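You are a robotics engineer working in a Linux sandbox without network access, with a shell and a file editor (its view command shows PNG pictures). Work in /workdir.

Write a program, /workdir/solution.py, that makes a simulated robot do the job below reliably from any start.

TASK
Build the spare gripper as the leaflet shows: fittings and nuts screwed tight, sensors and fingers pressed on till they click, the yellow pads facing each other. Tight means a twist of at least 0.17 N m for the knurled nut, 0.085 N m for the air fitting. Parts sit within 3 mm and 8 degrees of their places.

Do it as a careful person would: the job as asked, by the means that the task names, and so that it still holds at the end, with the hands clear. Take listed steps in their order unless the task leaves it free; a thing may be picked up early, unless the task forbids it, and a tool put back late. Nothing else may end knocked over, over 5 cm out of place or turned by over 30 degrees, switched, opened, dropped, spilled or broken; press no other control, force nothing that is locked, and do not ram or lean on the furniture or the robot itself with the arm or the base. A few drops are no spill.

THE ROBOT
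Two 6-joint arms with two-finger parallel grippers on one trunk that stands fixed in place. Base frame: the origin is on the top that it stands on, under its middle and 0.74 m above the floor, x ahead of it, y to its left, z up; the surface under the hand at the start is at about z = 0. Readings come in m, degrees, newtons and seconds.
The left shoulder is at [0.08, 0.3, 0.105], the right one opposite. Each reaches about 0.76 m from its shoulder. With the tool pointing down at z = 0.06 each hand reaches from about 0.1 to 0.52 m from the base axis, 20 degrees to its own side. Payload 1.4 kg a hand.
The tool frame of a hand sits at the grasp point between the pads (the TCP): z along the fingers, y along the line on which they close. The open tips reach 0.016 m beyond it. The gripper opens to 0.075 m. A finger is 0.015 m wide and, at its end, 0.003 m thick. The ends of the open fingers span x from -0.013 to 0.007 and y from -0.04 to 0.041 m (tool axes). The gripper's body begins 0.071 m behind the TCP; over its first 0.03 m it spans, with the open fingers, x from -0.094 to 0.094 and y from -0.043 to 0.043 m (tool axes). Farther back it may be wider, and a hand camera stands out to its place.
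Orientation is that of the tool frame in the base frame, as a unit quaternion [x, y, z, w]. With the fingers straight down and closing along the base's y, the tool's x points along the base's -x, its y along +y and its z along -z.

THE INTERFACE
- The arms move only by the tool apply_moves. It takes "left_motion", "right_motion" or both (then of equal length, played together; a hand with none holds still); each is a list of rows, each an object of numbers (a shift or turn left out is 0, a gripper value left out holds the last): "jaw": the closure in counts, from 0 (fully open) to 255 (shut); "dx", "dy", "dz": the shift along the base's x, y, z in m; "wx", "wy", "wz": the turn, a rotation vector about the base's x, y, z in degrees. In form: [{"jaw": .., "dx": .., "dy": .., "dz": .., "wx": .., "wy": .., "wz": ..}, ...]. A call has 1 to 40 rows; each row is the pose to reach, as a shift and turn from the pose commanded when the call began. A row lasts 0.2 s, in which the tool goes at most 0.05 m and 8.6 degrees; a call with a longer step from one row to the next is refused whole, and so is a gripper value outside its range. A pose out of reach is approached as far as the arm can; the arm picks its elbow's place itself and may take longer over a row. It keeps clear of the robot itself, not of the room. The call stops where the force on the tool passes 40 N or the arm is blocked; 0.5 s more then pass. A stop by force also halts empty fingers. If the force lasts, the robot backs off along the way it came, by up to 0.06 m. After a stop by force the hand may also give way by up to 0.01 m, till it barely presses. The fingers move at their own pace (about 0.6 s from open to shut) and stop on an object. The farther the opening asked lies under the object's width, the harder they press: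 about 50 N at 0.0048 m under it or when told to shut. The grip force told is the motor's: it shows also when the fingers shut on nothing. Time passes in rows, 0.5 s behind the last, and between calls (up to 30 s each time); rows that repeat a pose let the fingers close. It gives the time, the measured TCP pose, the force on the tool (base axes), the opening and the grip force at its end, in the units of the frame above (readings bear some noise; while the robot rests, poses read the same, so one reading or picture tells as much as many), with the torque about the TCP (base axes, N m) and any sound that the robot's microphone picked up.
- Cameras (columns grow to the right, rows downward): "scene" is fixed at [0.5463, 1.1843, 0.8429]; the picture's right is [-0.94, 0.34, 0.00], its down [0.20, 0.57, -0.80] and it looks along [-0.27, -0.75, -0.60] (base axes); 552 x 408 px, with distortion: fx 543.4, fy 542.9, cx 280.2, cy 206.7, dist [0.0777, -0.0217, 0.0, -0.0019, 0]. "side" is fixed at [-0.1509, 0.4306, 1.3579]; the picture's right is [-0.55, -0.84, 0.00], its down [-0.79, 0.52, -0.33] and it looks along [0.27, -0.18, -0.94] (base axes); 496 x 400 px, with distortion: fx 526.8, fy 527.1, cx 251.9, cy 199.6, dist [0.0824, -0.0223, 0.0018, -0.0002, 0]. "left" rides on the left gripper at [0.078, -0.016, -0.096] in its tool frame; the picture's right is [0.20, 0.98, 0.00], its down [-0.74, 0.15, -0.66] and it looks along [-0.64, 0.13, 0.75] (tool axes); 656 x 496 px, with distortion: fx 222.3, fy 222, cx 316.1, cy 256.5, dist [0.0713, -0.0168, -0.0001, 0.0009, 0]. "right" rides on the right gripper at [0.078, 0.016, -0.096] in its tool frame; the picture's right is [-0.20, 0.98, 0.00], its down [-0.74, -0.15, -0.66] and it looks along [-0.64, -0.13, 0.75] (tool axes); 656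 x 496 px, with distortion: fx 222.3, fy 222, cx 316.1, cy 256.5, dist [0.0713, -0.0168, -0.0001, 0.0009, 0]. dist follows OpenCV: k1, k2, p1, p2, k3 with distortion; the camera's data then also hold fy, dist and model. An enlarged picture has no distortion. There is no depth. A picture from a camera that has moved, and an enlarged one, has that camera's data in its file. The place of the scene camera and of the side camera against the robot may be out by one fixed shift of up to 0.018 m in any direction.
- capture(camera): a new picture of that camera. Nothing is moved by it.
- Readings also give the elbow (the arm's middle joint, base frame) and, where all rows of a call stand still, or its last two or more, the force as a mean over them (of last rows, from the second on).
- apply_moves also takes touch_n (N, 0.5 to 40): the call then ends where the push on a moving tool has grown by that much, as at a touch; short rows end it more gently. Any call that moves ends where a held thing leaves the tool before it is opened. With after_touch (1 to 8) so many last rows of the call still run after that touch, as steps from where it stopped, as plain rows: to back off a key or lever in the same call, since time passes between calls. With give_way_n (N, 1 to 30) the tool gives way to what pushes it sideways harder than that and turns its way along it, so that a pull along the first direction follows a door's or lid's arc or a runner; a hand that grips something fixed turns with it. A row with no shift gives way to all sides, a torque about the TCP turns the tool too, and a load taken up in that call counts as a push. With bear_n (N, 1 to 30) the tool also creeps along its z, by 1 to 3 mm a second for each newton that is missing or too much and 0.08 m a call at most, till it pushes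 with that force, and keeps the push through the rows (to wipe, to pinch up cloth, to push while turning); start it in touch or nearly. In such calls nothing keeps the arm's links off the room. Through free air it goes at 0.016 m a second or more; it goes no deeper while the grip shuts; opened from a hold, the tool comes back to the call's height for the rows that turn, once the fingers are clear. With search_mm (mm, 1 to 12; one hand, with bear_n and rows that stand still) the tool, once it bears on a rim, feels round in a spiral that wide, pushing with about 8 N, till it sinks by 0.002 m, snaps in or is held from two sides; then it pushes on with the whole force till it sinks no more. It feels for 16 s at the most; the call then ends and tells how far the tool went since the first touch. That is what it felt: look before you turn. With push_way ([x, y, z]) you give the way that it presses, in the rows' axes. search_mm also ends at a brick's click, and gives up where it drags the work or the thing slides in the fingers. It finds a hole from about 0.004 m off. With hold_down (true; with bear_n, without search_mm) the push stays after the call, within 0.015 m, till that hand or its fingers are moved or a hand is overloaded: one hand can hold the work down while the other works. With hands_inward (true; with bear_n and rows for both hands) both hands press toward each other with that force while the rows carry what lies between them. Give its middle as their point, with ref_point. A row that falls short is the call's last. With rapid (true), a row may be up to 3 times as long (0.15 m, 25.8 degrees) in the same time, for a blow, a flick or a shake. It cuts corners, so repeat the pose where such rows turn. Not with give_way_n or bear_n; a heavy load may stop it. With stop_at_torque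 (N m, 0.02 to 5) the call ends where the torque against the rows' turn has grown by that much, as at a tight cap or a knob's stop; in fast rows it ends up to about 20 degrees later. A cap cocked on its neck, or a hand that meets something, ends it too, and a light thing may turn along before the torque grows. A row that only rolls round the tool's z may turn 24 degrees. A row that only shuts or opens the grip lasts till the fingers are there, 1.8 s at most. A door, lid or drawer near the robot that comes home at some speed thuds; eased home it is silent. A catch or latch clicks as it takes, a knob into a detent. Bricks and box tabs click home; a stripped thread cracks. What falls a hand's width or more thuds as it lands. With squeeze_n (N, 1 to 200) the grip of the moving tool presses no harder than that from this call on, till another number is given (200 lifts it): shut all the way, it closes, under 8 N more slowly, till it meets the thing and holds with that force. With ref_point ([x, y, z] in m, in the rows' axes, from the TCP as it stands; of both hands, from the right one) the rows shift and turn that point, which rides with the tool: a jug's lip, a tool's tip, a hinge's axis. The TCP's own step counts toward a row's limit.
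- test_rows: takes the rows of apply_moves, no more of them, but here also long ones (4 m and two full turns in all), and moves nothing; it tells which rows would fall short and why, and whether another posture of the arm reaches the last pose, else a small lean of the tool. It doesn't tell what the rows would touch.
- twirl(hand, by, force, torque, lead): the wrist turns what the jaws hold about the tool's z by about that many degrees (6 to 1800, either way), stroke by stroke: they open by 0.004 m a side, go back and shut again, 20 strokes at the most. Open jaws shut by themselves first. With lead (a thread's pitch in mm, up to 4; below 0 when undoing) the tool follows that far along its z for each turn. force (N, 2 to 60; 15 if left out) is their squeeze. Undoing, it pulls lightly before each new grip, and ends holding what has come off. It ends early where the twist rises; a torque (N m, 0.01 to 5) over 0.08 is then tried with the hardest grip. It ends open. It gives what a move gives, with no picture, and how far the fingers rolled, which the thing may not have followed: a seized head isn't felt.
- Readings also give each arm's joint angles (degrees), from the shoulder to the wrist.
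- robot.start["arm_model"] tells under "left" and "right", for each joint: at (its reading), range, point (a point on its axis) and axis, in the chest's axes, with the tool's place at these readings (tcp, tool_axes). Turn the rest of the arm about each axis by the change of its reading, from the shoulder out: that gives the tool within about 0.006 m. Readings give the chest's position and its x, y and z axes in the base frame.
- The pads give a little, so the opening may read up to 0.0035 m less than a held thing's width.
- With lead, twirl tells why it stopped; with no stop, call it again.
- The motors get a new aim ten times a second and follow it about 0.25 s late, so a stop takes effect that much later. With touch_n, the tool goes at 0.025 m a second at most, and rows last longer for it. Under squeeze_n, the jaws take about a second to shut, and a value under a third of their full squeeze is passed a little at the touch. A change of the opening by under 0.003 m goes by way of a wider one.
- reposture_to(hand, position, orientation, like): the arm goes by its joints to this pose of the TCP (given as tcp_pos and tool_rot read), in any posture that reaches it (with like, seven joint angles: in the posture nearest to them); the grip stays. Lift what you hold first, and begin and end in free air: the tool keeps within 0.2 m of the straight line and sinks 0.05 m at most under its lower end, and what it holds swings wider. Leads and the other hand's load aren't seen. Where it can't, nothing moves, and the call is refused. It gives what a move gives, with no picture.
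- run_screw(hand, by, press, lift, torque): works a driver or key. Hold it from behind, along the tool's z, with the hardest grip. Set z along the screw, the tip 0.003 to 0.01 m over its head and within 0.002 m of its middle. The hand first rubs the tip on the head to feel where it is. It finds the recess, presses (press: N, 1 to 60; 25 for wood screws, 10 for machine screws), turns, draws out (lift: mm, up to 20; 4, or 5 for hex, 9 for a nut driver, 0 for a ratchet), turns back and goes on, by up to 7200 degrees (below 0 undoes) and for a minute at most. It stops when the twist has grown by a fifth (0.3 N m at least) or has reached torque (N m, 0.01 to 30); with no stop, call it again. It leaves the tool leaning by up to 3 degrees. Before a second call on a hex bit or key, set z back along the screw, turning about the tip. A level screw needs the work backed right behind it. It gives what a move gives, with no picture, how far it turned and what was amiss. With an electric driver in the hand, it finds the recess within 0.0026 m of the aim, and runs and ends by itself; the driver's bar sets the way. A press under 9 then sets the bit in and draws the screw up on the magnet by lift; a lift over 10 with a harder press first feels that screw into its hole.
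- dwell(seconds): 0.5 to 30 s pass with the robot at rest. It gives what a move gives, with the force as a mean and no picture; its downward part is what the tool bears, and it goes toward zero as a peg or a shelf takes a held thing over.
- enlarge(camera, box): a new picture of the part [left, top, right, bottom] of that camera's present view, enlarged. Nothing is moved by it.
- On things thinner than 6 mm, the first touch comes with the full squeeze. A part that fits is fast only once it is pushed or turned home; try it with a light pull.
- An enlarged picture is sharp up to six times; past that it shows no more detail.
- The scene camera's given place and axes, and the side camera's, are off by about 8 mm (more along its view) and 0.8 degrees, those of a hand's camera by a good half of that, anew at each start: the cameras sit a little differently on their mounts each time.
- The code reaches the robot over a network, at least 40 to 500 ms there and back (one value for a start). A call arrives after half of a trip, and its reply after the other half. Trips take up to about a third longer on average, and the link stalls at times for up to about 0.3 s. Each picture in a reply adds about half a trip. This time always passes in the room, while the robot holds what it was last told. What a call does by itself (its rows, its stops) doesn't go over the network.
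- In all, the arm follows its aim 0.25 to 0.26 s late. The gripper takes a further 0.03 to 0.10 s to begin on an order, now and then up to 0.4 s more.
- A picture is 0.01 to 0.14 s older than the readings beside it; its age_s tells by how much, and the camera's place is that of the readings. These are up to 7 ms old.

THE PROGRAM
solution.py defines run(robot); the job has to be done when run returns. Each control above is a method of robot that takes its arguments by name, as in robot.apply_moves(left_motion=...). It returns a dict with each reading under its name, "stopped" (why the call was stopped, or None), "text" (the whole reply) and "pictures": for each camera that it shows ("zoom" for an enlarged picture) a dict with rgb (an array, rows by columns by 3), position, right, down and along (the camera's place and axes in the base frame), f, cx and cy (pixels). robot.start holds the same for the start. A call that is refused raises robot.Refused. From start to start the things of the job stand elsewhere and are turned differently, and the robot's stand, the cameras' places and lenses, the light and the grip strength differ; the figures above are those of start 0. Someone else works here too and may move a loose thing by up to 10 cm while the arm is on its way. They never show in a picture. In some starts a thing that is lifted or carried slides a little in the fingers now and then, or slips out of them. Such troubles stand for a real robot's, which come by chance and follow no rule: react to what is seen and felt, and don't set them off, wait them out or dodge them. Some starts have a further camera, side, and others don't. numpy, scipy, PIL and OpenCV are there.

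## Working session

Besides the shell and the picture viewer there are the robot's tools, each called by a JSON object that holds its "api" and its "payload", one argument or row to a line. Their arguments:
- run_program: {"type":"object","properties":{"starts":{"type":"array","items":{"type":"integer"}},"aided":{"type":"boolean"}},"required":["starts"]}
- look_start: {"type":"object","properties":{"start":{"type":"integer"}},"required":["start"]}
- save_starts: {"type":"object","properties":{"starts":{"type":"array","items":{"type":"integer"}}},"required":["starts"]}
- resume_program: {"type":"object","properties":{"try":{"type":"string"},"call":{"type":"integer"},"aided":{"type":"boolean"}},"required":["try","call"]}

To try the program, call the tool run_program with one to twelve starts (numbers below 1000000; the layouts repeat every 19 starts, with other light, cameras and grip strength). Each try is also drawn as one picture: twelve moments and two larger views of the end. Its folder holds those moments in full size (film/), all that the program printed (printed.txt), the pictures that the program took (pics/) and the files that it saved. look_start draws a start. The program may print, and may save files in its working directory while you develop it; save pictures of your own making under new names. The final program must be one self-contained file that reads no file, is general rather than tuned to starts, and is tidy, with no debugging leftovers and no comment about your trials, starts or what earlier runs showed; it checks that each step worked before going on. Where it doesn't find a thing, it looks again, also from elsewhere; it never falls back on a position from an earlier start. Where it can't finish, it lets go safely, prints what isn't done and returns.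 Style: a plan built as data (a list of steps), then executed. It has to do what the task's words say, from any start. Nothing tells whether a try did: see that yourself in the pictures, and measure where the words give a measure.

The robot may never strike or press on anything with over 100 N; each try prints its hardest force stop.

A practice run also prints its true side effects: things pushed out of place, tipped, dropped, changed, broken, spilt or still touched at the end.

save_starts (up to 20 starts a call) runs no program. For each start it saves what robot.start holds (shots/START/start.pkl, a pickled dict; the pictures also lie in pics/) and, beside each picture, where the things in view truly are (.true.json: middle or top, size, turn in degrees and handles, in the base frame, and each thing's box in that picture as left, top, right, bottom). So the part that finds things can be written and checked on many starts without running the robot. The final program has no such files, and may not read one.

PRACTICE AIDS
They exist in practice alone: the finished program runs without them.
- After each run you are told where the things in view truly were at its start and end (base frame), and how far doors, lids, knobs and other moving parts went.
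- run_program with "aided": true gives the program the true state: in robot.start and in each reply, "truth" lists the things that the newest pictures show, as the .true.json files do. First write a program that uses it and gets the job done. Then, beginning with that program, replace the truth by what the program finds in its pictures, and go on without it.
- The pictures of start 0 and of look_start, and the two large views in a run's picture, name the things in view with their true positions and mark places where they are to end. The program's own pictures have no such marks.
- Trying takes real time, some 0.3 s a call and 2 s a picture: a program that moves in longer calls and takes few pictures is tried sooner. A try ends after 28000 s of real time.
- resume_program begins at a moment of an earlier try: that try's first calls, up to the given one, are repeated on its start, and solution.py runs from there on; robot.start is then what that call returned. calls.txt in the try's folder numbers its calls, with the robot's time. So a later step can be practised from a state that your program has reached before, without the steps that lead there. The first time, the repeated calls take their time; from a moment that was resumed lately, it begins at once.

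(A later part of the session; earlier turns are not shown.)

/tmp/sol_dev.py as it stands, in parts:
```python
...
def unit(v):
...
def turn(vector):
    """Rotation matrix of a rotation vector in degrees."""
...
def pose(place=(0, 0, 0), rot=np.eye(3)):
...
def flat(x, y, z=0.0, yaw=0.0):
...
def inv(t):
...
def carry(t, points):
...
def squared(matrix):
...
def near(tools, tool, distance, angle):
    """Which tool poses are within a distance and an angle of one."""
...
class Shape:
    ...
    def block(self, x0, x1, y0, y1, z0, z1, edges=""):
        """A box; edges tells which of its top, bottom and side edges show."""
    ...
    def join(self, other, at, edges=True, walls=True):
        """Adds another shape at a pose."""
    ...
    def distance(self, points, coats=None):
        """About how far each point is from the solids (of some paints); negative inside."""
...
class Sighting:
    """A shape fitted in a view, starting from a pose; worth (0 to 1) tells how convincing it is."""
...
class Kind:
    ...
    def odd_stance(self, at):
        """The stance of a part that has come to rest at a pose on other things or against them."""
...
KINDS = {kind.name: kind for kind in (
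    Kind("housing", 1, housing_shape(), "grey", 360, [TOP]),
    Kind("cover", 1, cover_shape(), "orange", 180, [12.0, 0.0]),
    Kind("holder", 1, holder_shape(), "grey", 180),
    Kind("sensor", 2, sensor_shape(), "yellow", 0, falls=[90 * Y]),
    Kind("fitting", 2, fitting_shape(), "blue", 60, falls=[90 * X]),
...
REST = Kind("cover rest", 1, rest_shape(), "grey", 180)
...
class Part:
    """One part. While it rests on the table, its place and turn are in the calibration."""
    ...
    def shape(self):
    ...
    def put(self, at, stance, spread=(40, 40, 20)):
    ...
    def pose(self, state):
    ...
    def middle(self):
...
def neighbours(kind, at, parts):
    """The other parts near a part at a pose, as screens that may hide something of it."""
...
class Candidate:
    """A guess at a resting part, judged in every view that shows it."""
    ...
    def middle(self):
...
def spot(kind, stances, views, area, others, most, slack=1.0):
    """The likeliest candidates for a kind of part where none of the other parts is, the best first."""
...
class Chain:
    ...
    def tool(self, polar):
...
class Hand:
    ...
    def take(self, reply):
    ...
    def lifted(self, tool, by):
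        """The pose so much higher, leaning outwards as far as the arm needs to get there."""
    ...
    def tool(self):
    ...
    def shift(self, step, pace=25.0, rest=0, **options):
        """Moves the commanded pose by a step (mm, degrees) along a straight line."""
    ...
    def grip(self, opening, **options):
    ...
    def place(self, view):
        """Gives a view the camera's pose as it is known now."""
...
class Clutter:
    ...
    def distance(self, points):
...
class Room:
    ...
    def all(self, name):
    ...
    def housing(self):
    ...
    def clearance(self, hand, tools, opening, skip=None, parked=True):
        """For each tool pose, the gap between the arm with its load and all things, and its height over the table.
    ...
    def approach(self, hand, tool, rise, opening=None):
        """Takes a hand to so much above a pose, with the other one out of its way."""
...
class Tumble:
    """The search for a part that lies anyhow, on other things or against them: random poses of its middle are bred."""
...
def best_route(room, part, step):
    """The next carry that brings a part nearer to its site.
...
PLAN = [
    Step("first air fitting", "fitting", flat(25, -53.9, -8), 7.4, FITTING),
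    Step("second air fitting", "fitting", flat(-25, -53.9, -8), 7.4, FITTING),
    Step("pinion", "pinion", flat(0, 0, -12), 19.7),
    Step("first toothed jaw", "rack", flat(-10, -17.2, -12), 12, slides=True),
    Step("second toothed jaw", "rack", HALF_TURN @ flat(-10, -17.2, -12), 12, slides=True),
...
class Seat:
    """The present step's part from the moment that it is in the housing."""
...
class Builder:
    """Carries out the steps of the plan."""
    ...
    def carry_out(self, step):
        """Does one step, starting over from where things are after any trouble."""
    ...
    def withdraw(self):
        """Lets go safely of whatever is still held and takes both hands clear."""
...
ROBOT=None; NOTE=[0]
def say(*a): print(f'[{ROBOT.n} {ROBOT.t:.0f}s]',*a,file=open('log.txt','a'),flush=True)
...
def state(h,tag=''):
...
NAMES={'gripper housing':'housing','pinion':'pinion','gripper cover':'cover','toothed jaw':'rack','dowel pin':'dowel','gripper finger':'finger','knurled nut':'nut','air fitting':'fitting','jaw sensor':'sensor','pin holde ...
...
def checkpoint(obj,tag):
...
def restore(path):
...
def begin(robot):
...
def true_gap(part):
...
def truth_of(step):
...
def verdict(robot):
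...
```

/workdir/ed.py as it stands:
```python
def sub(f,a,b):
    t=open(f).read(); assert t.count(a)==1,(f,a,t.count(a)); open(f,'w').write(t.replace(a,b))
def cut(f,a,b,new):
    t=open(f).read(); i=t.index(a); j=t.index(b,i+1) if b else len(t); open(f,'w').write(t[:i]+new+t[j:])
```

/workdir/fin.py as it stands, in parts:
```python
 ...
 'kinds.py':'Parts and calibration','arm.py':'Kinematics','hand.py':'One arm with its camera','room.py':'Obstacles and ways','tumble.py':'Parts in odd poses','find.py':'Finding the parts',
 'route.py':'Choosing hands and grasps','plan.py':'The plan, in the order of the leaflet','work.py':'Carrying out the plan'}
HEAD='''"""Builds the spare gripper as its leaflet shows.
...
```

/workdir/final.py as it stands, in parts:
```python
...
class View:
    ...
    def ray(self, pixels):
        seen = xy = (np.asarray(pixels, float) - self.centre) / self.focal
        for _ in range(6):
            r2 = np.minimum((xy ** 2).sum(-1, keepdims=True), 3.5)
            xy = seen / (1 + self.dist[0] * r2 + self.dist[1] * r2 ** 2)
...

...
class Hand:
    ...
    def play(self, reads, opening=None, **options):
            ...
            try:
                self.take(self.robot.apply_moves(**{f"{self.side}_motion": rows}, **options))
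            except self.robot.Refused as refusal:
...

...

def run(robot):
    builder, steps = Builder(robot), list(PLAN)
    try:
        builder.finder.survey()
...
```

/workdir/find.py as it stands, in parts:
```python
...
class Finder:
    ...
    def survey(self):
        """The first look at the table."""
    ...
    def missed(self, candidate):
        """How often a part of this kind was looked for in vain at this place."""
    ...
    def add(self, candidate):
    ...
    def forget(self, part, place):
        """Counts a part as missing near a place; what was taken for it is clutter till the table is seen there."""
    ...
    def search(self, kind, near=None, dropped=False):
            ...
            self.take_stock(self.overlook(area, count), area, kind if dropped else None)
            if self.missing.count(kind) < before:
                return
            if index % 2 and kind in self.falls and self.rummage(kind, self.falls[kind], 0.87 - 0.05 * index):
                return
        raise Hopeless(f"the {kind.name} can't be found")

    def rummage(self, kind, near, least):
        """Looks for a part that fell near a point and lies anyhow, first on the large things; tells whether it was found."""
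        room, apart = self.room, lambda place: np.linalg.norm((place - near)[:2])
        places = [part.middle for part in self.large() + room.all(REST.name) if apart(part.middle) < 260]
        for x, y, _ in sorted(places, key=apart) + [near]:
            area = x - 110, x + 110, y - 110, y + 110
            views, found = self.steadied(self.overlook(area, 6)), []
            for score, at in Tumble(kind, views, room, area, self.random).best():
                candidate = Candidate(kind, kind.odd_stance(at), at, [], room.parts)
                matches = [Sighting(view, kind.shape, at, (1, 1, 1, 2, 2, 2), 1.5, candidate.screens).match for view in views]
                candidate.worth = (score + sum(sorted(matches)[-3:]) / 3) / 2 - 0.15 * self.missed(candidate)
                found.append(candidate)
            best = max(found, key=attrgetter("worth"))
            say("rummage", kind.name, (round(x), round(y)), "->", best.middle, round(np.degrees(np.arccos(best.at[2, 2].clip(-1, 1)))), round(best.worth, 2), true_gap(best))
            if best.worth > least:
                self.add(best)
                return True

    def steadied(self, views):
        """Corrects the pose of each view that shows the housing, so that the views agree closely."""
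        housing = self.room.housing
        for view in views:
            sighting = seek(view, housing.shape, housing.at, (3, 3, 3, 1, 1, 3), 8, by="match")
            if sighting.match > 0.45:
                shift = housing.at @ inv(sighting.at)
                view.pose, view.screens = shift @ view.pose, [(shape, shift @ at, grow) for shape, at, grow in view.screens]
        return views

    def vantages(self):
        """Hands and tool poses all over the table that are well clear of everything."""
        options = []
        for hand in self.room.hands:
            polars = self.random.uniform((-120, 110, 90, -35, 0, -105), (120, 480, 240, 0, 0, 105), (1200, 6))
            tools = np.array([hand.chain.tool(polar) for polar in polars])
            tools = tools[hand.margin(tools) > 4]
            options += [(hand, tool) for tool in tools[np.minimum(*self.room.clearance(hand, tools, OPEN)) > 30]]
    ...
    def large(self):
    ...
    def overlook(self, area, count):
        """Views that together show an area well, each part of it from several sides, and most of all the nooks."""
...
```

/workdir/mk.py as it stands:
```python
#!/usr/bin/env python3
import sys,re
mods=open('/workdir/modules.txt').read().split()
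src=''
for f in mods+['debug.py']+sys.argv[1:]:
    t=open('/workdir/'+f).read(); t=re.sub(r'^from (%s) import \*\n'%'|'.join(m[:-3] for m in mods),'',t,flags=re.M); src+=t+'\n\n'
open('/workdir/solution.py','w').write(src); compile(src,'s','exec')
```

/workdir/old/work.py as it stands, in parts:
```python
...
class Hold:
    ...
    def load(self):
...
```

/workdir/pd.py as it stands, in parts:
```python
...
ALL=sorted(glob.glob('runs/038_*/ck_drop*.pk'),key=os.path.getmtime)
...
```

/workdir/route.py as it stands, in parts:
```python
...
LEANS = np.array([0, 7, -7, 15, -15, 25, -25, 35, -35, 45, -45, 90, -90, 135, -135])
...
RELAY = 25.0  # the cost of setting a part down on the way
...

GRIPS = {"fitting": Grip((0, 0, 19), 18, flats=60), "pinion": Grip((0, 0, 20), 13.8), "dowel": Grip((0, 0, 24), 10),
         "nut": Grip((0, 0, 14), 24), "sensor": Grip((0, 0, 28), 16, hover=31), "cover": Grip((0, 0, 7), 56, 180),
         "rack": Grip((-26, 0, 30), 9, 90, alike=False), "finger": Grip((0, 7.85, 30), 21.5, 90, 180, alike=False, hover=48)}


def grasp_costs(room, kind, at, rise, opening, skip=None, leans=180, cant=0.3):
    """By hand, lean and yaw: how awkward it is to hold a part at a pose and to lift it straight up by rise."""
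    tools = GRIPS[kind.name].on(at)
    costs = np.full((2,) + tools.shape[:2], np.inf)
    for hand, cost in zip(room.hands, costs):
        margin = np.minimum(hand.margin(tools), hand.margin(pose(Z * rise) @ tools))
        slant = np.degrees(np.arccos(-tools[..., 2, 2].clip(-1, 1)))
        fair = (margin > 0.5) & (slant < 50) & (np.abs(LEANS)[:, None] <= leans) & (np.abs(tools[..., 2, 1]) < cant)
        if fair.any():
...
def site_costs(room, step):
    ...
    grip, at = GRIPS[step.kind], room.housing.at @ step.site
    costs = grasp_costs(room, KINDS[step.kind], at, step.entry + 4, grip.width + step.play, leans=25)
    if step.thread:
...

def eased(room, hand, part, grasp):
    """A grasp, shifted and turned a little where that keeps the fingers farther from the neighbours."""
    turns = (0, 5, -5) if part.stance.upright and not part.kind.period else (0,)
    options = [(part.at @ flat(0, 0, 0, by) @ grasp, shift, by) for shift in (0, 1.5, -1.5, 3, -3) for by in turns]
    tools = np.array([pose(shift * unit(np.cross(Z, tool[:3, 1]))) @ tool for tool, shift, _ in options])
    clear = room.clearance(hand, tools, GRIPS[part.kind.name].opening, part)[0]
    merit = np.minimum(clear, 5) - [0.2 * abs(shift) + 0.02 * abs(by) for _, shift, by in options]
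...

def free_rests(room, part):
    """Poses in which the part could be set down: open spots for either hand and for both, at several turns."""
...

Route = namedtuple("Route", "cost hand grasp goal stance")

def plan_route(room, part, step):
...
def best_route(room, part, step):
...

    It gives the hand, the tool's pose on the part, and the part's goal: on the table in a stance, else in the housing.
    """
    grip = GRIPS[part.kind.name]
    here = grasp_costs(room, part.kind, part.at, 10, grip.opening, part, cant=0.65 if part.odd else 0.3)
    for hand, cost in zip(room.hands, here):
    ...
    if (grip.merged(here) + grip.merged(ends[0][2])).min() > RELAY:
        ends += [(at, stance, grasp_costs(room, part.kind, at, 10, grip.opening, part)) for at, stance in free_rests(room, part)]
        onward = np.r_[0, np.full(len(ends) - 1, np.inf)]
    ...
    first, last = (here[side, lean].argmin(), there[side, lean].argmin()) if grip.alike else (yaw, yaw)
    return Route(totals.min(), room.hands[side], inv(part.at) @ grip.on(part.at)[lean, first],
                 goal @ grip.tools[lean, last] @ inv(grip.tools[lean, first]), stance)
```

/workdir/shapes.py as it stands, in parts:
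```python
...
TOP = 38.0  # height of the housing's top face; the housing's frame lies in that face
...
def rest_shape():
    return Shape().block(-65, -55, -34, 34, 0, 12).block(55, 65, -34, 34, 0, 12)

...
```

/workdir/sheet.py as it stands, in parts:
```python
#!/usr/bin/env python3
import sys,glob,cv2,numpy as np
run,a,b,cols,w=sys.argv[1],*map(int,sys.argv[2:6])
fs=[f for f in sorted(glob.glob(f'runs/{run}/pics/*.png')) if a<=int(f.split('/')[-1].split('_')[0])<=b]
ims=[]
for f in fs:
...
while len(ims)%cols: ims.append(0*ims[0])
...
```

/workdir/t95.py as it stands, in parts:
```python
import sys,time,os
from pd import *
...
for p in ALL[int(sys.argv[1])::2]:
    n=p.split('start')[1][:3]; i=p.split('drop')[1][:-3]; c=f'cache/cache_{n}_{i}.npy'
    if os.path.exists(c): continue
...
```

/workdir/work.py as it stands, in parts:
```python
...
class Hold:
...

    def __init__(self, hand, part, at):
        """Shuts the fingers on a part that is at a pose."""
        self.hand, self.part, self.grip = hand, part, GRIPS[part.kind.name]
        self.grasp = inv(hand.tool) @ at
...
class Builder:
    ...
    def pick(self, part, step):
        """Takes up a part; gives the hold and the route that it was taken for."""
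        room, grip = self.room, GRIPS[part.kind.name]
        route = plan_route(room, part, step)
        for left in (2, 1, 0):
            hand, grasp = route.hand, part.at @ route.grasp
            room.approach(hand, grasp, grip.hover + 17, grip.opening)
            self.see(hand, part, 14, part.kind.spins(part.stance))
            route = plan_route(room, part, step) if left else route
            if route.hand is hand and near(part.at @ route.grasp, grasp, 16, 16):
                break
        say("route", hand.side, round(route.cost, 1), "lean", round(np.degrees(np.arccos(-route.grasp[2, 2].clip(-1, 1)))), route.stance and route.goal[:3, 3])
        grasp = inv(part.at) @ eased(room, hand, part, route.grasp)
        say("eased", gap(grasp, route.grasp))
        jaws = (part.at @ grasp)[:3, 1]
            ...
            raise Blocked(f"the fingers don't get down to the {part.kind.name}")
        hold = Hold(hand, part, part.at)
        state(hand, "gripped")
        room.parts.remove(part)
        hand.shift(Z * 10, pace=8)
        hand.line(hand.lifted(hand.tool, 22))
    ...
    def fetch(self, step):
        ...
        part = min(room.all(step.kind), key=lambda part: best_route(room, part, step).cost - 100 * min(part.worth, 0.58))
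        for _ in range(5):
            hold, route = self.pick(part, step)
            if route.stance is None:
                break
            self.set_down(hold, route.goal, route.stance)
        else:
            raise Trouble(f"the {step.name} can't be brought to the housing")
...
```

```bash
cd /workdir && python3 - <<'E'
from ed import *
sub('route.py','''GRIPS = {"fitting"''','''class Pinch:
    """Another way to hold a part, which only serves to get it out of a tight place.

    The fingers close on a line through the point: on the given one, or else on any that is square to the part's axis.
    """
    hover = 28

    def __init__(self, point, width, line=None):
        self.point, self.width, self.line, self.opening = point, width, line, width + 10

    def on(self, at):
        """The tool poses on a part at a pose: for each line, as upright as it allows and leaning about it."""
        level = unit(np.cross(Z, at[2, :3]) + 0.01 * X)
        lines = [turn(Z * yaw) @ level for yaw in range(0, 360, 20)] if self.line is None else [self.line, -self.line]
        frames = [pose(carry(at, self.point), squared(np.c_[np.cross(Z, y), y, y * y[2] - Z])) for y in lines @ at[:3, :3].T]
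        return np.array([[frame @ pose(rot=turn(Y * lean)) @ pose(-10 * Z) for frame in frames] for lean in LEANS[:9]])


GRIPS = {"fitting"''')
sub('route.py','''alike=False, hover=48)}
''','''alike=False, hover=48)}
PINCHES = {"fitting": [Pinch((0, 0, 16), 19), Pinch((0, 0, 28), 16.5), Pinch((0, 0, 18), 36, Z)],
           "pinion": [Pinch((0, 0, 7), 20), Pinch((0, 0, 20), 13.8), Pinch((0, 0, 13), 26, Z)],
           "dowel": [Pinch((0, 0, z), 10) for z in (7, 14, 21)] + [Pinch((0, 0, 14), 28, Z)],
           "nut": [Pinch((0, 0, 12), 24), Pinch((0, 0, 9), 18, Z)],
           "sensor": [Pinch((0, 0, 10), 12), Pinch((0, 0, 28), 16), Pinch((0, 0, 23.5), 47, Z)],
           "cover": [Pinch((x, 0, 7), 56, Y) for x in (-70, -50, -25, 0, 25, 50, 70)],
           "rack": [Pinch((x, 0, z), width, line) for x in (-8, 10, 28) for z, width, line in ((8, 14.4, Y), (5.75, 11.5, Z))],
           "finger": [Pinch((1, 7.85, 30), 21.5, Y), Pinch((2, 7.85, 50), 21.5, Y), Pinch((2.8, 7.85, 55), 15, X),
                      Pinch((-1.2, 0, 10), 18, X), Pinch((-1.2, 0, 10), 37, Y)]}
''')
sub('route.py','''def grasp_costs(room, kind, at, rise, opening, skip=None, leans=180, cant=0.3):
    """By hand, lean and yaw: how awkward it is to hold a part at a pose and to lift it straight up by rise."""
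    tools = GRIPS[kind.name].on(at)
''','''def grasp_costs(room, grip, at, rise, opening, skip=None, leans=180, cant=0.3):
    """By hand, lean and yaw: how awkward it is to hold a part at a pose and to lift it straight up by rise."""
    tools = grip.on(at)
''')
sub('route.py','''(np.abs(LEANS)[:, None] <= leans)''','''(np.abs(LEANS[:len(tools), None]) <= leans)''')
sub('route.py','''grasp_costs(room, KINDS[step.kind], at,''','''grasp_costs(room, grip, at,''')
sub('route.py','''grasp_costs(room, part.kind, part.at, 10,''','''grasp_costs(room, grip, part.at, 10,''')
sub('route.py','''grasp_costs(room, part.kind, at, 10,''','''grasp_costs(room, grip, at, 10,''')
sub('route.py','''def eased(room, hand, part, grasp):
    """A grasp, shifted and turned a little where that keeps the fingers farther from the neighbours."""''','''def eased(room, part, route):
    """The route's grasp, shifted and turned a little where that keeps the fingers farther from the neighbours."""''')
sub('route.py','''@ grasp, shift, by) for shift''','''@ route.grasp, shift, by) for shift''')
sub('route.py','''room.clearance(hand, tools, GRIPS[part.kind.name].opening, part)[0]''','''room.clearance(route.hand, tools, route.grip.opening, part)[0]''')
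sub('route.py','''def free_rests(room, part):''','''def way_out(room, part):
    """The level shift that takes a part out from under whatever would stop it from being lifted."""
    points = carry(part.at, part.shape.points[::5])
    least = min(room.distance(points, part).min(), 0) - 1.5
    for length in range(0, 61, 10):
        ways = np.array([turn(Z * yaw) @ X for yaw in range(0, 360, 30 if length else 360)])
        paths = length * ways[:, None] * np.c_[[0.3, 0.6, 1, 1, 1, 1]] + np.outer([0, 0, 6, 12, 20, 30], Z)
        gaps = room.distance(points + paths[..., None, :], part).min((1, 2))
        if gaps.max() > least:
            return ways[gaps.argmax()] * (length + 10 * (length > 0))
    return np.zeros(3)


def free_rests(room, part):''')
sub('route.py','''"cost hand grasp goal stance")''','''"cost hand grip grasp goal stance")''')
sub('route.py','''    It gives the hand, the tool's pose on the part, and the part's goal: on the table in a stance, else in the housing.
''','''    It gives the hand, its grip and pose on the part, and the part's goal: on the table in a stance, else in the housing.
    A part that is pinched has none; it goes to any free spot.
''')
sub('route.py','''    return Route(totals.min(), room.hands[side], inv(part.at) @ grip.on(part.at)[lean, first],
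                 goal @ grip.tools[lean, last] @ inv(grip.tools[lean, first]), stance)
''','''    route = Route(totals.min(), room.hands[side], grip, inv(part.at) @ grip.on(part.at)[lean, first],
                  goal @ grip.tools[lean, last] @ inv(grip.tools[lean, first]), stance)
    awkward = here[side, lean, first] if np.isfinite(route.cost) else np.inf
    if awkward > 50:
        pinched = min(pinch_routes(room, part), key=attrgetter("cost"))
        if pinched.cost + 10 < awkward:
            return pinched._replace(cost=pinched.cost + 3 * RELAY)
    return route


def pinch_routes(room, part):
    """For each pinch, the best way to take up a part with it."""
    for pinch in PINCHES[part.kind.name]:
        costs = grasp_costs(room, pinch, part.at, 10, pinch.opening, cant=1)
        side, lean, yaw = np.unravel_index(costs.argmin(), costs.shape)
        yield Route(costs.min() + 0.15 * np.linalg.norm(pinch.point - part.kind.middle), room.hands[side], pinch,
                    inv(part.at) @ pinch.on(part.at)[lean, yaw], None, None)
''')
sub('work.py','''    def __init__(self, hand, part, at):
        """Shuts the fingers on a part that is at a pose."""
        self.hand, self.part, self.grip = hand, part, GRIPS[part.kind.name]''','''    def __init__(self, hand, part, at, grip=None):
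        """Shuts the fingers on a part that is at a pose."""
        self.hand, self.part, self.grip = hand, part, grip or GRIPS[part.kind.name]''')
sub('work.py','''        room, grip = self.room, GRIPS[part.kind.name]
        route = plan_route(room, part, step)
''','''        room, route = self.room, plan_route(self.room, part, step)
''')
sub('work.py','''room.approach(hand, grasp, grip.hover + 17, grip.opening)''','''room.approach(hand, grasp, route.grip.hover + 17, route.grip.opening)''')
sub('work.py','''            if route.hand is hand and near(part.at @ route.grasp, grasp, 16, 16):
                break
''','''            if route.hand is hand and near(part.at @ route.grasp, grasp, 16, 16) and abs(route.grip.opening - hand.width) < 4:
                break
''')
sub('work.py','''        grasp = inv(part.at) @ eased(room, hand, part, route.grasp)
''','''        grip, grasp = route.grip, inv(part.at) @ eased(room, part, route)
        if route.goal is None: say("PINCH", grip.point, grip.width, grip.line)
''')
sub('work.py','''        hold = Hold(hand, part, part.at)
        state(hand, "gripped")
        room.parts.remove(part)
''','''        hold, way = Hold(hand, part, part.at, grip), way_out(room, part)
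        state(hand, "gripped")
        room.parts.remove(part)
        if way.any():
            say("WAY OUT", way)
            hand.shift(way, pace=6)
''')
sub('work.py','''            if route.stance is None:
                break
            self.set_down(hold, route.goal, route.stance)
''','''            if route.goal is None:
                self.put_aside(hold)
            elif route.stance:
                self.set_down(hold, route.goal, route.stance)
            else:
                break
''')
sub('work.py','''        for _ in range(5):
            hold, route''','''        for _ in range(6):
            hold, route''')
E
cat /tmp/a.txt /tmp/b.txt | grep -v ^found | wc -l; cat fin.py | head -50
```

```text
0
#!/usr/bin/env python3
# builds the final solution.py from the modules, without the logging
import ast,re,builtins
mods=open('/workdir/modules.txt').read().split()+['main.py']
TITLES={'vis.py':'Pictures, shapes and the fitting of edges','shapes.py':'The shapes of the parts and of the robot','sight.py':'Colours and sightings',
 'kinds.py':'Parts and calibration','arm.py':'Kinematics','hand.py':'One arm with its camera','room.py':'Obstacles and ways','tumble.py':'Parts in odd poses','find.py':'Finding the parts',
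 'route.py':'Choosing hands and grasps','plan.py':'The plan, in the order of the leaflet','work.py':'Carrying out the plan'}
HEAD='''"""Builds the spare gripper as its leaflet shows.

The hand cameras find the parts by colour and edges, and calibrate the soft arms on the way. Each step of PLAN picks a
part, brings it over its site, lowers it while one picture shows both part and housing, screws or presses it home and
checks it. After any trouble the step starts over from where things are. Lengths are in mm, angles in degrees.
"""
'''
def logs(n):
    if isinstance(n,ast.Expr) and isinstance(n.value,ast.Call) and getattr(n.value.func,'id','') in ('say','note','state'): return True
    return isinstance(n,(ast.If,ast.For)) and not n.orelse and all(map(logs,n.body))
src=HEAD
for f in mods:
    t=open('/workdir/'+f).read(); lines=t.split('\n'); drop=set()
    for n in ast.walk(ast.parse(t)):
        if isinstance(n,ast.stmt) and logs(n): drop|=set(range(n.lineno-1,n.end_lineno))
    t='\n'.join(l for i,l in enumerate(lines) if i not in drop and not l.endswith('# debug'))
    t=re.sub(r'^from (%s) import \*\n'%'|'.join(m[:-3] for m in mods),'',t,flags=re.M).strip('\n')
    gapl='\n\n\n' if re.match('class|def|@',t) else '\n\n'
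    src+=(f'# {"-"*4} {TITLES[f]} '.ljust(120,'-')+gapl if f in TITLES else '')+t+'\n\n\n'
src=src.rstrip('\n')+'\n'; tree=ast.parse(src); open('/workdir/solution.py','w').write(src); open('/workdir/final.py','w').write(src)
loads={n.id for n in ast.walk(tree) if isinstance(n,ast.Name) and isinstance(n.ctx,ast.Load)}; attrs={n.attr for n in ast.walk(tree) if isinstance(n,ast.Attribute) and isinstance(n.ctx,ast.Load)}
defs=set(dir(builtins))
for n in ast.walk(tree):
    if isinstance(n,(ast.FunctionDef,ast.ClassDef)):
        defs.add(n.name)
        if n.name not in loads|attrs and not n.name.startswith('__') and n.name!='run': print('unused def',n.name)
    if isinstance(n,ast.alias):
        defs.add(n.asname or n.name)
        if (n.asname or n.name) not in loads: print('unused import',n.name)
    if isinstance(n,ast.arg): defs.add(n.arg)
    if isinstance(n,ast.ExceptHandler): defs.add(n.name)
    if isinstance(n,ast.Name) and isinstance(n.ctx,ast.Store): defs.add(n.id)
    if isinstance(n,ast.Attribute) and isinstance(n.ctx,ast.Store) and n.attr not in attrs: print('unused attr',n.attr,n.lineno)
    if isinstance(n,ast.FunctionDef):
        L={m.id for m in ast.walk(n) if isinstance(m,ast.Name) and isinstance(m.ctx,ast.Load)}
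        for m in ast.walk(n):
            v=m.id if isinstance(m,ast.Name) and isinstance(m.ctx,ast.Store) else m.arg if isinstance(m,ast.arg) else None
            if v and v not in L and v not in('_','self'): print('unused',v,'in',n.name)
print('undefined',loads-defs); print(len(src.split('\n')),'lines; long:',[i+1 for i,l in enumerate(src.split('\n')) if len(l)>130])
```

```bash
cd /workdir && python3 - <<'E'
from ed import *
sub('work.py','''            hand, grasp = route.hand, part.at @ route.grasp
            room.approach(hand, grasp, route.grip.hover + 17, route.grip.opening)''','''            hand, grip, grasp = route.hand, route.grip, part.at @ route.grasp
            room.approach(hand, grasp, grip.hover + 17, grip.opening)''')
sub('work.py','''            if route.hand is hand and near(part.at @ route.grasp, grasp, 16, 16) and abs(route.grip.opening - hand.width) < 4:''','''            if route.hand is hand and route.grip is grip and near(part.at @ route.grasp, grasp, 16, 16):''')
sub('work.py','''        grip, grasp = route.grip, inv(part.at) @ eased(room, part, route)''','''        grasp = inv(part.at) @ eased(room, part, route)''')
E
./mk.py x5.py
cat > t96.py <<'E'
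import sys,time,os
from pd import *
for p in ALL:
    n=p.split('start')[1][:3]; i=p.split('drop')[1][:-3]; c=f'cache/cache_{n}_{i}.npy'
    if not os.path.exists(c) or sys.argv[1:] and f'{n}/{i}' not in sys.argv[1:]: continue
    B,kind,place,data,truth=load(p)[1]; kind=KINDS[kind]; room=B.room; H=room.housing
    at=np.load(c); part=Part(kind,room.calibration); part.put(at,kind.odd_stance(at)); room.parts.append(part); room.intent=None
    err=min(np.linalg.norm(np.multiply(t['centre'],1000)-part.middle) for t in truth if NAMES.get(t['name'])==kind.name)
    t0=time.process_time(); r=best_route(room,part,PLAN[int(i)]); tool=(part.at@r.grasp)[None]
    s=f"{n}/{i} {kind.name} err {err:.0f} at {carry(inv(H.at),part.middle).round()} tilt {np.degrees(np.arccos(at[2,2])):.0f} | cost {r.cost:.0f} "
    if np.isfinite(r.cost): s+=f"{'PINCH '+str((r.grip.point,r.grip.width)) if r.goal is None else 'via' if r.stance else 'direct'} slant {np.degrees(np.arccos(-tool[0,2,2])):.0f} clear {room.clearance(r.hand,tool,r.grip.opening,part)[0][0]:.1f}"
    w=way_out(room,part); print(s,w.round() if w.any() else '',f'{time.process_time()-t0:.0f}s',flush=True)
E
sleep 520; ls cache | wc -l
```

```text
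22
```

```bash
cd /workdir && while pgrep -f t95.py >/dev/null; do sleep 5; done; OMP_NUM_THREADS=1 python3 t96.py
```

```text
338/4 rack err 2 at [13.  8.  4.] tilt 75 | cost 101 via slant 16 clear 1.7  1s
335/0 fitting err 2 at [ 32. -34.  11.] tilt 89 | cost 88 via slant 6 clear 3.2  0s
338/5 dowel err 97 at [10. 21.  8.] tilt 93 | cost 84 PINCH ((0, 0, 7), 10) slant 0 clear 2.9  1s
335/2 pinion err 2 at [  6. -31.  14.] tilt 1 | cost 7 direct slant 1 clear 13.0  0s
338/7 cover err 1 at [33. 33. 14.] tilt 22 | cost 95 direct slant 26 clear 0.0  0s
331/4 rack err 2 at [23. 33. 18.] tilt 1 | cost 14 direct slant 1 clear 7.7  0s
335/3 rack err 3 at [-38. -19.  18.] tilt 5 | cost 14 direct slant 5 clear 11.0  0s
339/8 nut err 2 at [ 55. -20.  17.] tilt 171 | cost 114 via slant 46 clear 0.5  1s
331/5 dowel err 92 at [ 0. 37. 11.] tilt 102 | cost 92 via slant 12 clear 1.7  1s
339/10 sensor err 2 at [ 34. -39.  18.] tilt 54 | cost 27 direct slant 30 clear 8.9  1s
328/4 rack err 19 at [ 13.  14. -11.] tilt 154 | cost 173 via slant 19 clear -9.9  1s
329/4 rack err 1 at [-29. -53.   7.] tilt 95 | cost 91 PINCH ((-8, 0, 5.75), 11.5) slant 5 clear 1.1  1s
331/7 cover err 1 at [44. 21. 23.] tilt 6 | cost 67 direct slant 6 clear 17.6  0s
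332/8 nut err 3 at [ 51. -16.  18.] tilt 177 | cost 86 PINCH ((0, 0, 12), 24) slant 0 clear 1.0  1s
339/12 finger err 2 at [-2. 17. 19.] tilt 86 | cost 64 via slant 41 clear 2.8  1s
328/5 dowel err 5 at [-36. -59.  15.] tilt 3 | cost 5 direct slant 3 clear 18.9  0s
329/5 dowel err 121 at [-56. -47.  13.] tilt 94 | cost 60 via slant 49 clear 3.9  1s
332/10 sensor err 2 at [  35. -101.  -30.] tilt 83 | cost 89 PINCH ((0, 0, 28), 16) slant 15 clear 1.8  1s
333/4 rack err 40 at [ 6. 19. -5.] tilt 161 | cost 99 PINCH ((28, 0, 8), 14.4) slant 16 clear 0.8  1s
339/9 nut err 2 at [ 55. -20.  17.] tilt 175 | cost 87 PINCH ((0, 0, 12), 24) slant 0 clear 0.5  1s
328/7 cover err 6 at [42. -6. 16.] tilt 13 | cost 65 direct slant 8 clear 8.9  0s
329/7 cover err 2 at [ -48. -121.  -33.] tilt 1 | cost 21 direct slant 1 clear 1.4  0s
333/7 cover err 1 at [25. 26. 16.] tilt 27 | cost 103 PINCH ((-50, 0, 7), 56) slant 27 clear 6.3  0s
339/11 sensor err 2 at [ 34. -39.  19.] tilt 56 | cost 27 direct slant 31 clear 5.7  1s
336/7 cover err 2 at [ 1. -1.  4.] tilt 0 | cost 21 direct slant 0 clear 0.8  0s
330/10 sensor err 1 at [18. -4. 33.] tilt 1 | cost 7 direct slant 1 clear 12.3  0s
339/13 finger err 3 at [-88. -60. -27.] tilt 87 | cost 56 via slant 42 clear 5.3  1s
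332/9 nut err 3 at [-27. -52.   9.] tilt 30 | cost 20 direct slant 30 clear 0.9  0s
330/12 finger err 29 at [ -1. 111. -28.] tilt 82 | cost 56 via slant 37 clear 4.0  1s
332/11 sensor err 3 at [34. 35. 25.] tilt 3 | cost 11 direct slant 3 clear 10.2  0s
330/9 nut err 3 at [-76. -56. -29.] tilt 170 | cost 106 via slant 35 clear 1.6  1s
330/11 sensor err 1 at [-6. 26. 16.] tilt 89 | cost 70 via slant 45 clear 1.7  1s
332/13 finger err 3 at [-15. -19.  29.] tilt 88 | cost 104 PINCH ((-1.2, 0, 10), 18) slant 34 clear 6.9  1s
330/13 finger err 1 at [55. 22. 43.] tilt 1 | cost 74 direct slant 7 clear 11.1  1s
```

```bash
cd /workdir && cat > t97.py <<'E'
import sys,time,os
from off import *
n=0
for d in sorted(glob.glob('runs/036_start*')+glob.glob('runs/034_start*'))[int(sys.argv[1])::2]:
    for i in (0,2,3,5,7,8,10,12):
        p=f'{d}/ck_{i}.pk'
        if not os.path.exists(p): continue
        B=load(p)[1]; room=B.room
        if not room.all('housing'): continue
        for part in room.all(PLAN[i].kind):
            r=best_route(room,part,PLAN[i]); w=way_out(room,part); n+=1
            if r.goal is None or w.any() or np.isinf(r.cost):
                m=grasp_costs(room,GRIPS[part.kind.name],part.at,10,GRIPS[part.kind.name].opening,part).min()
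                print(d[5:],i,part.kind.name,part.middle.round(),'cost %.0f main %.0f'%(r.cost,m),r.grip.point,r.goal is None,w,flush=True)
print(n)
E
(OMP_NUM_THREADS=1 python3 t97.py 0 > /tmp/a.txt 2>&1 &  OMP_NUM_THREADS=1 python3 t97.py 1 >/tmp/b.txt 2>&1; wait); cat /tmp/a.txt /tmp/b.txt | tail -30
```

```text
125
036_start315 12 finger [147. 355.  34.] cost 93 main 11 (2.8, 7.85, 55) True [0. 0. 0.]
123
```

```bash
cd /workdir && cat runs/040_start356/calls.txt | awk '{print $1,$2,$4}' | sed -n '335,440p' | tr '\n' ';' | sed 's/apply_moves/m/g; s/enlarge/e/g'; ./sheet.py 040_start356 405 470 6 200
```

```text
335 533.7 m;336 534.8 m;337 536.1 m;338 537.3 m;339 538.5 m;340 538.8 e;341 543.0 m;342 543.2 e;343 544.8 m;344 545.8 m;345 547.2 m;346 547.5 e;347 548.8 m;348 550.0 m;349 551.2 m;350 552.2 m;351 552.5 e;352 558.4 m;353 558.7 e;354 560.1 m;355 561.1 m;356 562.1 m;357 563.9 m;358 564.2 e;359 566.0 m;360 567.2 m;361 567.5 e;362 568.8 m;363 569.8 m;364 571.0 m;365 572.8 m;366 574.4 m;367 575.6 m;368 576.8 m;369 578.0 m;370 579.3 m;371 579.5 e;372 584.8 m;373 585.1 e;374 586.4 m;375 587.8 m;376 588.1 e;377 590.2 m;378 591.4 m;379 592.4 m;380 592.7 e;381 598.5 m;382 599.7 m;383 601.0 m;384 606.1 m;385 606.4 e;386 611.5 m;387 611.9 e;388 616.3 m;389 616.6 e;390 621.6 m;391 621.9 e;392 637.9 m;393 638.2 e;394 643.4 m;395 643.7 e;396 645.3 m;397 646.7 m;398 647.0 e;399 648.4 m;400 649.4 m;401 650.4 m;402 651.4 m;403 652.4 m;404 653.9 m;405 655.2 m;406 656.5 m;407 657.7 m;408 663.4 m;409 663.7 e;410 666.3 m;411 666.6 e;412 670.0 m;413 670.4 e;414 672.5 m;415 672.8 e;416 684.8 m;417 685.1 e;418 693.1 m;419 693.4 e;420 695.1 m;421 696.1 m;422 697.1 m;423 698.1 m;424 699.5 m;425 699.8 e;426 701.4 m;427 702.6 m;428 708.2 m;429 708.5 e;430 710.7 m;431 711.0 e;432 715.2 m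;433 715.5 e;434 722.1 m;435 722.4 e;436 731.8 m;437 732.1 e;438 738.3 m;439 738.6 e;440 740.2 m;
```

View /workdir/v/a.png

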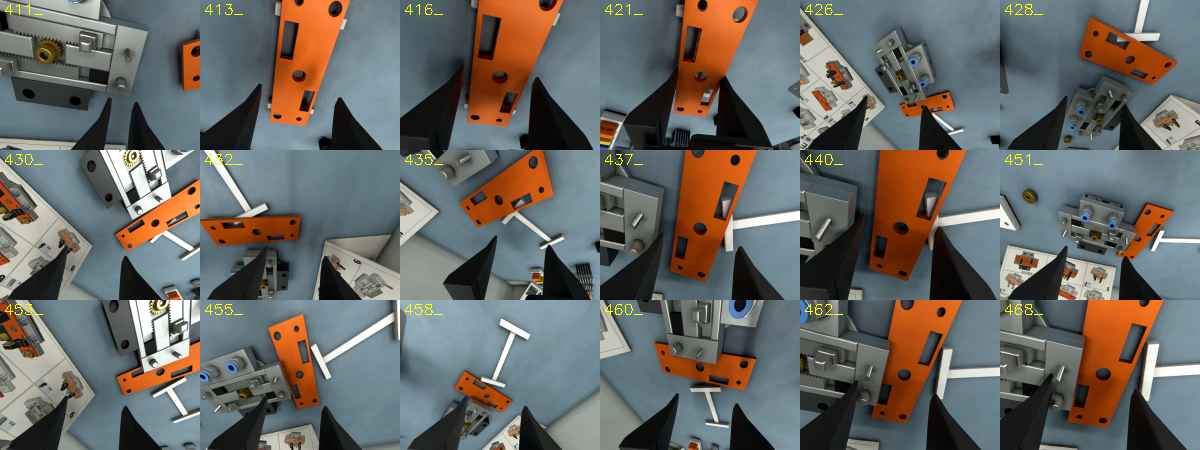

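{"api": "save_starts", "payload": {
  "starts": [350,356]
}}

```text
shots/350: start.pkl, pics/000_scene.true.json, pics/000_right.true.json, pics/000_left.true.json, pics/000_side.true.json
shots/356: start.pkl, pics/000_scene.true.json, pics/000_right.true.json, pics/000_left.true.json, pics/000_side.true.json
```

```bash
cd /workdir && python3 - <<'E'
from ed import *
cut('route.py','def way_out','def free_rests','''def way_out(room, part):
    """The level shift that takes a part out from under whatever would stop it from being lifted."""
    points, lift = carry(part.at, part.shape.points[::5]), np.outer((14, 22, 30), Z)
    least = min(room.distance(points, part).min(), 0) - 1.5

    def fouling(shifts):
        return max(least - room.distance(points + shifts[:, None], part).min(), 0)

    if not fouling(lift):
        return np.zeros(3)
    ways = [turn(Z * yaw) @ X * length for yaw in range(0, 360, 30) for length in range(10, 61, 10)]
    way = min(ways, key=lambda way: 3 * fouling(way + lift) + fouling(np.outer((0.5, 1), way)) + 0.1 * np.linalg.norm(way))
    return way + 10 * unit(way)


''')
sub('shapes.py','''.block(55, 65, -34, 34, 0, 12)''','''.block(55, 65, -34, 34, 0, 12).block(-55, 55, -4, 4, 0, 10)''')
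cut('find.py','    def rummage','    def steadied','''    def rummage(self, kind, near, least):
        """Looks for a part that fell near a point and lies anyhow, first on the large things; tells whether it was found."""
        apart = lambda place: np.linalg.norm((place - near)[:2])
        places = [part.middle for part in self.large() + self.room.all(REST.name) if apart(part.middle) < 260]
        for x, y, _ in sorted(places, key=apart) + [near]:
            area = x - 110, x + 110, y - 110, y + 110
            best = self.tumbled(kind, self.overlook(area, 6), area)
            if best.worth > least:
                self.add(best)
                return True

    def reconsider(self, part):
        """Seeks the pose of a fallen part anew if it is so near to other things that it may lean on them."""
        room, (x, y, _), span = self.room, part.middle, part.kind.reach + 20
        if room.distance(carry(part.at, part.shape.points), part).min() < 4:
            views = self.overlook((x - span, x + span, y - span, y + span), 6)
            room.parts.remove(part)
            best = self.tumbled(part.kind, views, (x - 30, x + 30, y - 30, y + 30))
            room.parts.append(part)
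            if best.worth > 0.82:
                part.put(best.at, best.stance, (6, 6, 10))

    def tumbled(self, kind, views, area):
        """The best candidate for a part that lies anyhow in an area."""
        views, found = self.steadied(views), []
        for score, at in Tumble(kind, views, self.room, area, self.random).best():
            candidate = Candidate(kind, kind.odd_stance(at), at, [], self.room.parts)
            matches = [Sighting(view, kind.shape, at, (1, 1, 1, 2, 2, 2), 1.5, candidate.screens).match for view in views]
            candidate.worth = (score + sum(sorted(matches)[-3:]) / 3) / 2 - 0.15 * self.missed(candidate)
            found.append(candidate)
        best = max(found, key=attrgetter("worth"))  # debug
        say("rummage", kind.name, np.round(area), "->", best.middle, round(np.degrees(np.arccos(best.at[2, 2].clip(-1, 1)))), round(best.worth, 2), true_gap(best))
        return max(found, key=attrgetter("worth"))

''')
sub('find.py','''            if self.missing.count(kind) < before:
                return
''','''            if self.missing.count(kind) < before:
                if kind in self.falls:
                    self.reconsider(self.room.all(kind.name)[-1])
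                return
''')
open('x13.py','w').write('''def run(robot):
    robot=begin(robot); B=Builder(robot); B.finder.survey(); checkpoint(B,'s')
''')
open('x12.py','w').write('''def verdict(robot,steps):
    robot.capture(camera='scene')
    print('VERDICT',' '.join(f"{s.kind[:3]}{truth_of(s).split(' H ')[0][4:].replace(' yaw ','y').replace(' tilt ','t').replace(' ',',')}" for s in steps))
def run(robot):
    robot=begin(robot); B=restore(CK); room=B.room; ROBOT.n=0
    for h in room.hands: h.take(robot.start); h.aim=h.read; h.hold=None
    for s in PLAN[:STEP]:
        part=room.all(s.kind)[0]; room.parts.remove(part); Seat(part,s,room.housing,None)
    part=room.all(PLAN[STEP].kind)[0]; room.parts.remove(part); B.finder.forget(part,np.array(PLACE,float))
    if HOUSING: room.housing.put(flat(*HOUSING)@flat(0,2.5,TOP),room.housing.stance,(2,2,1))
    try: B.carry_out(PLAN[STEP])
    except Exception as e: say('FAILED',repr(e),[f'{f.name}:{f.lineno}' for f in traceback.extract_tb(e.__traceback__)]); B.withdraw()
    verdict(robot,PLAN[:STEP+1])
''')
E
cat mk.py; ./mk.py x13.py
```

```text
#!/usr/bin/env python3
import sys,re
mods=open('/workdir/modules.txt').read().split()
src=''
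for f in mods+['debug.py']+sys.argv[1:]:
    t=open('/workdir/'+f).read(); t=re.sub(r'^from (%s) import \*\n'%'|'.join(m[:-3] for m in mods),'',t,flags=re.M); src+=t+'\n\n'
open('/workdir/solution.py','w').write(src); compile(src,'s','exec')
```

{"api": "run_program", "payload": {
  "starts": [350,356],
  "aided": true
}}

```text
start 350: the program ran to its end; ended at 109 s after 45 calls; force stops 0; side effects: none; picture: runs/042_start350/film.png
truly, at the start (base frame, m): gripper housing middle [0.177, -0.008, 0.03], turned 19.0 degrees; pinion middle [0.018, 0.08, 0.013], turned 46.0 degrees; gripper cover middle [0.37, 0.163, 0.016], turned -88.0 degrees; toothed jaw middle [0.339, -0.072, 0.018], turned -26.0 degrees; dowel pin middle [0.36, -0.38, 0.014], turned 11.0 degrees; toothed jaw middle [0.225, 0.324, 0.018], turned 79.0 degrees; dowel pin middle [0.34, -0.449, 0.014], turned 164.0 degrees; gripper finger middle [0.386, 0.312, 0.034], turned 69.0 degrees; knurled nut middle [0.214, -0.384, 0.009], turned 1.0 degrees; air fitting middle [0.369, -0.184, 0.018], turned -14.0 degrees; jaw sensor middle [0.393, -0.243, 0.024], turned 12.0 degrees; gripper finger middle [0.207, 0.23, 0.034], turned 97.0 degrees; knurled nut middle [0.235, -0.455, 0.009], turned -41.0 degrees; air fitting middle [0.071, -0.127, 0.018], turned -128.0 degrees; jaw sensor middle [0.323, -0.139, 0.024], turned -165.0 degrees; pin holder middle [0.303, -0.32, 0.013], turned -90.0 degrees
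truly, at the end (base frame, m): gripper housing middle [0.177, -0.008, 0.03], turned 19.0 degrees; pinion middle [0.018, 0.08, 0.013], turned 46.0 degrees; gripper cover middle [0.37, 0.163, 0.016], turned -88.0 degrees; toothed jaw middle [0.339, -0.072, 0.018], turned -26.0 degrees; dowel pin middle [0.36, -0.38, 0.014], turned 11.0 degrees; toothed jaw middle [0.225, 0.324, 0.018], turned 79.0 degrees; dowel pin middle [0.34, -0.449, 0.014], turned 164.0 degrees; gripper finger middle [0.386, 0.312, 0.034], turned 69.0 degrees; knurled nut middle [0.214, -0.384, 0.009], turned 1.0 degrees; air fitting middle [0.369, -0.184, 0.018], turned -14.0 degrees; jaw sensor middle [0.393, -0.243, 0.024], turned 12.0 degrees; gripper finger middle [0.207, 0.23, 0.034], turned 97.0 degrees; knurled nut middle [0.235, -0.455, 0.009], turned -41.0 degrees; air fitting middle [0.071, -0.127, 0.018], turned -128.0 degrees; jaw sensor middle [0.323, -0.139, 0.024], turned -165.0 degrees; heat sink middle [0.183, 0.408, 0.027], turned -86.0 degrees

start 356: the program ran to its end; ended at 105 s after 44 calls; force stops 0; side effects: none; picture: runs/042_start356/film.png
truly, at the start (base frame, m): gripper housing middle [0.287, 0.223, 0.03], turned -96.0 degrees; pinion middle [0.408, -0.032, 0.013], turned 31.0 degrees; gripper cover middle [0.269, 0.44, 0.016], turned -68.0 degrees; toothed jaw middle [0.36, 0.069, 0.018], turned 11.0 degrees; dowel pin middle [0.086, 0.038, 0.014], turned -41.0 degrees; toothed jaw middle [0.144, 0.136, 0.018], turned -98.0 degrees; dowel pin middle [0.417, 0.211, 0.014], turned -122.0 degrees; gripper finger middle [-0.003, 0.42, 0.034], turned 105.0 degrees; knurled nut middle [0.246, 0.065, 0.009], turned 128.0 degrees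; air fitting middle [0.128, -0.01, 0.018], turned 13.0 degrees; jaw sensor middle [0.365, -0.218, 0.024], turned -9.0 degrees; gripper finger middle [0.134, 0.542, 0.034], turned 94.0 degrees; knurled nut middle [0.058, 0.159, 0.009], turned -67.0 degrees; air fitting middle [0.201, 0.069, 0.018], turned 8.0 degrees; jaw sensor middle [0.12, 0.037, 0.024], turned -155.0 degrees; cover rest middle [0.269, 0.44, 0.006], turned -68.0 degrees
truly, at the end (base frame, m): gripper housing middle [0.287, 0.223, 0.03], turned -96.0 degrees; pinion middle [0.408, -0.032, 0.013], turned 31.0 degrees; gripper cover middle [0.269, 0.44, 0.016], turned -68.0 degrees; toothed jaw middle [0.36, 0.069, 0.018], turned 11.0 degrees; dowel pin middle [0.086, 0.038, 0.014], turned -41.0 degrees; toothed jaw middle [0.144, 0.136, 0.018], turned -98.0 degrees; dowel pin middle [0.417, 0.211, 0.014], turned -122.0 degrees; gripper finger middle [-0.003, 0.42, 0.034], turned 105.0 degrees; knurled nut middle [0.246, 0.065, 0.009], turned 128.0 degrees; air fitting middle [0.128, -0.01, 0.018], turned 13.0 degrees; jaw sensor middle [0.365, -0.218, 0.024], turned -9.0 degrees; gripper finger middle [0.134, 0.542, 0.034], turned 94.0 degrees; knurled nut middle [0.058, 0.159, 0.009], turned -67.0 degrees; air fitting middle [0.201, 0.069, 0.018], turned 8.0 degrees; jaw sensor middle [0.12, 0.037, 0.024], turned -155.0 degrees; pin holder middle [0.303, -0.07, 0.013], turned -90.0 degrees
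```

```bash
cd /workdir && cat > cfg.py <<'E'
CK,STEP,PLACE,HOUSING='042_start356/ck_s.pk',7,(290,350,80),None
E
./mk.py cfg.py x12.py
```

```text
(no output)
```

{"api": "resume_program", "payload": {
  "try": "040_start356",
  "call": 383,
  "aided": true
}}

```text
start 356: the program ran to its end; ended at 1534 s after 722 calls; force stops 0; side effects: none; picture: runs/043_start356/film.png
truly, at the start (base frame, m): gripper housing middle [0.287, 0.223, 0.03], turned -96.0 degrees; pinion middle [0.408, -0.032, 0.013], turned 31.0 degrees; gripper cover middle [0.269, 0.44, 0.016], turned -68.0 degrees; toothed jaw middle [0.36, 0.069, 0.018], turned 11.0 degrees; dowel pin middle [0.086, 0.038, 0.014], turned -41.0 degrees; toothed jaw middle [0.144, 0.136, 0.018], turned -98.0 degrees; dowel pin middle [0.417, 0.211, 0.014], turned -122.0 degrees; gripper finger middle [-0.003, 0.42, 0.034], turned 105.0 degrees; knurled nut middle [0.246, 0.065, 0.009], turned 128.0 degrees; air fitting middle [0.128, -0.01, 0.018], turned 13.0 degrees; jaw sensor middle [0.365, -0.218, 0.024], turned -9.0 degrees; gripper finger middle [0.134, 0.542, 0.034], turned 94.0 degrees; knurled nut middle [0.058, 0.159, 0.009], turned -67.0 degrees; air fitting middle [0.201, 0.069, 0.018], turned 8.0 degrees; jaw sensor middle [0.12, 0.037, 0.024], turned -155.0 degrees; cover rest middle [0.269, 0.44, 0.006], turned -68.0 degrees
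truly, at the end (base frame, m): gripper housing middle [0.287, 0.222, 0.03], turned -95.0 degrees; pinion middle [0.289, 0.222, 0.039], turned 71.0 degrees; gripper cover middle [0.13, -0.077, 0.004], turned -179.0 degrees; toothed jaw middle [0.306, 0.209, 0.044], turned 85.0 degrees; dowel pin middle [0.312, 0.291, 0.04], turned 46.0 degrees; toothed jaw middle [0.273, 0.233, 0.044], turned -95.0 degrees; dowel pin middle [0.274, 0.153, 0.043], turned -94.0 degrees; gripper finger middle [-0.003, 0.42, 0.034], turned 105.0 degrees; knurled nut middle [0.246, 0.065, 0.009], turned 128.0 degrees; air fitting middle [0.237, 0.252, 0.048], turned 59.0 degrees; jaw sensor middle [0.365, -0.218, 0.024], turned -9.0 degrees; gripper finger middle [0.134, 0.542, 0.034], turned 94.0 degrees; knurled nut middle [0.058, 0.159, 0.009], turned -67.0 degrees; air fitting middle [0.233, 0.202, 0.048], turned -15.0 degrees; jaw sensor middle [0.12, 0.037, 0.024], turned -155.0 degrees; cover rest middle [0.269, 0.44, 0.006], turned -68.0 degrees
cover: the cover doesn't go in
cover: the cover doesn't go in
cover: the cover doesn't go in
cover: the cover doesn't go in
cover: the cover doesn't go in
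cover: the left hand doesn't get to its place
cover: the left hand doesn't get to its place
cover: the left hand doesn't get to its place
cover: there is no clear way for the left arm
cover: there is no clear way for the left arm
cover: the left hand doesn't get to its place
cover: the left hand doesn't get to its place
VERDICT fit,[-0.4,-0.7,,0.,]y80t0 fit,[-0.5,-1.,,,0.,]y154t0 pin,[-0.2,-0.5,,0.,]y166t0 rac,[,0.3,-0.2,,0.,]y0t0 rac,[1.3,0.4,0.,]y0t0 dow,[-1.3,,8.6,10.,]y1t89 dow,[,0.2,-1.6,,0.,]y141t0 cov,[,311.5,-132.8,,-38.,]y-84t180
```

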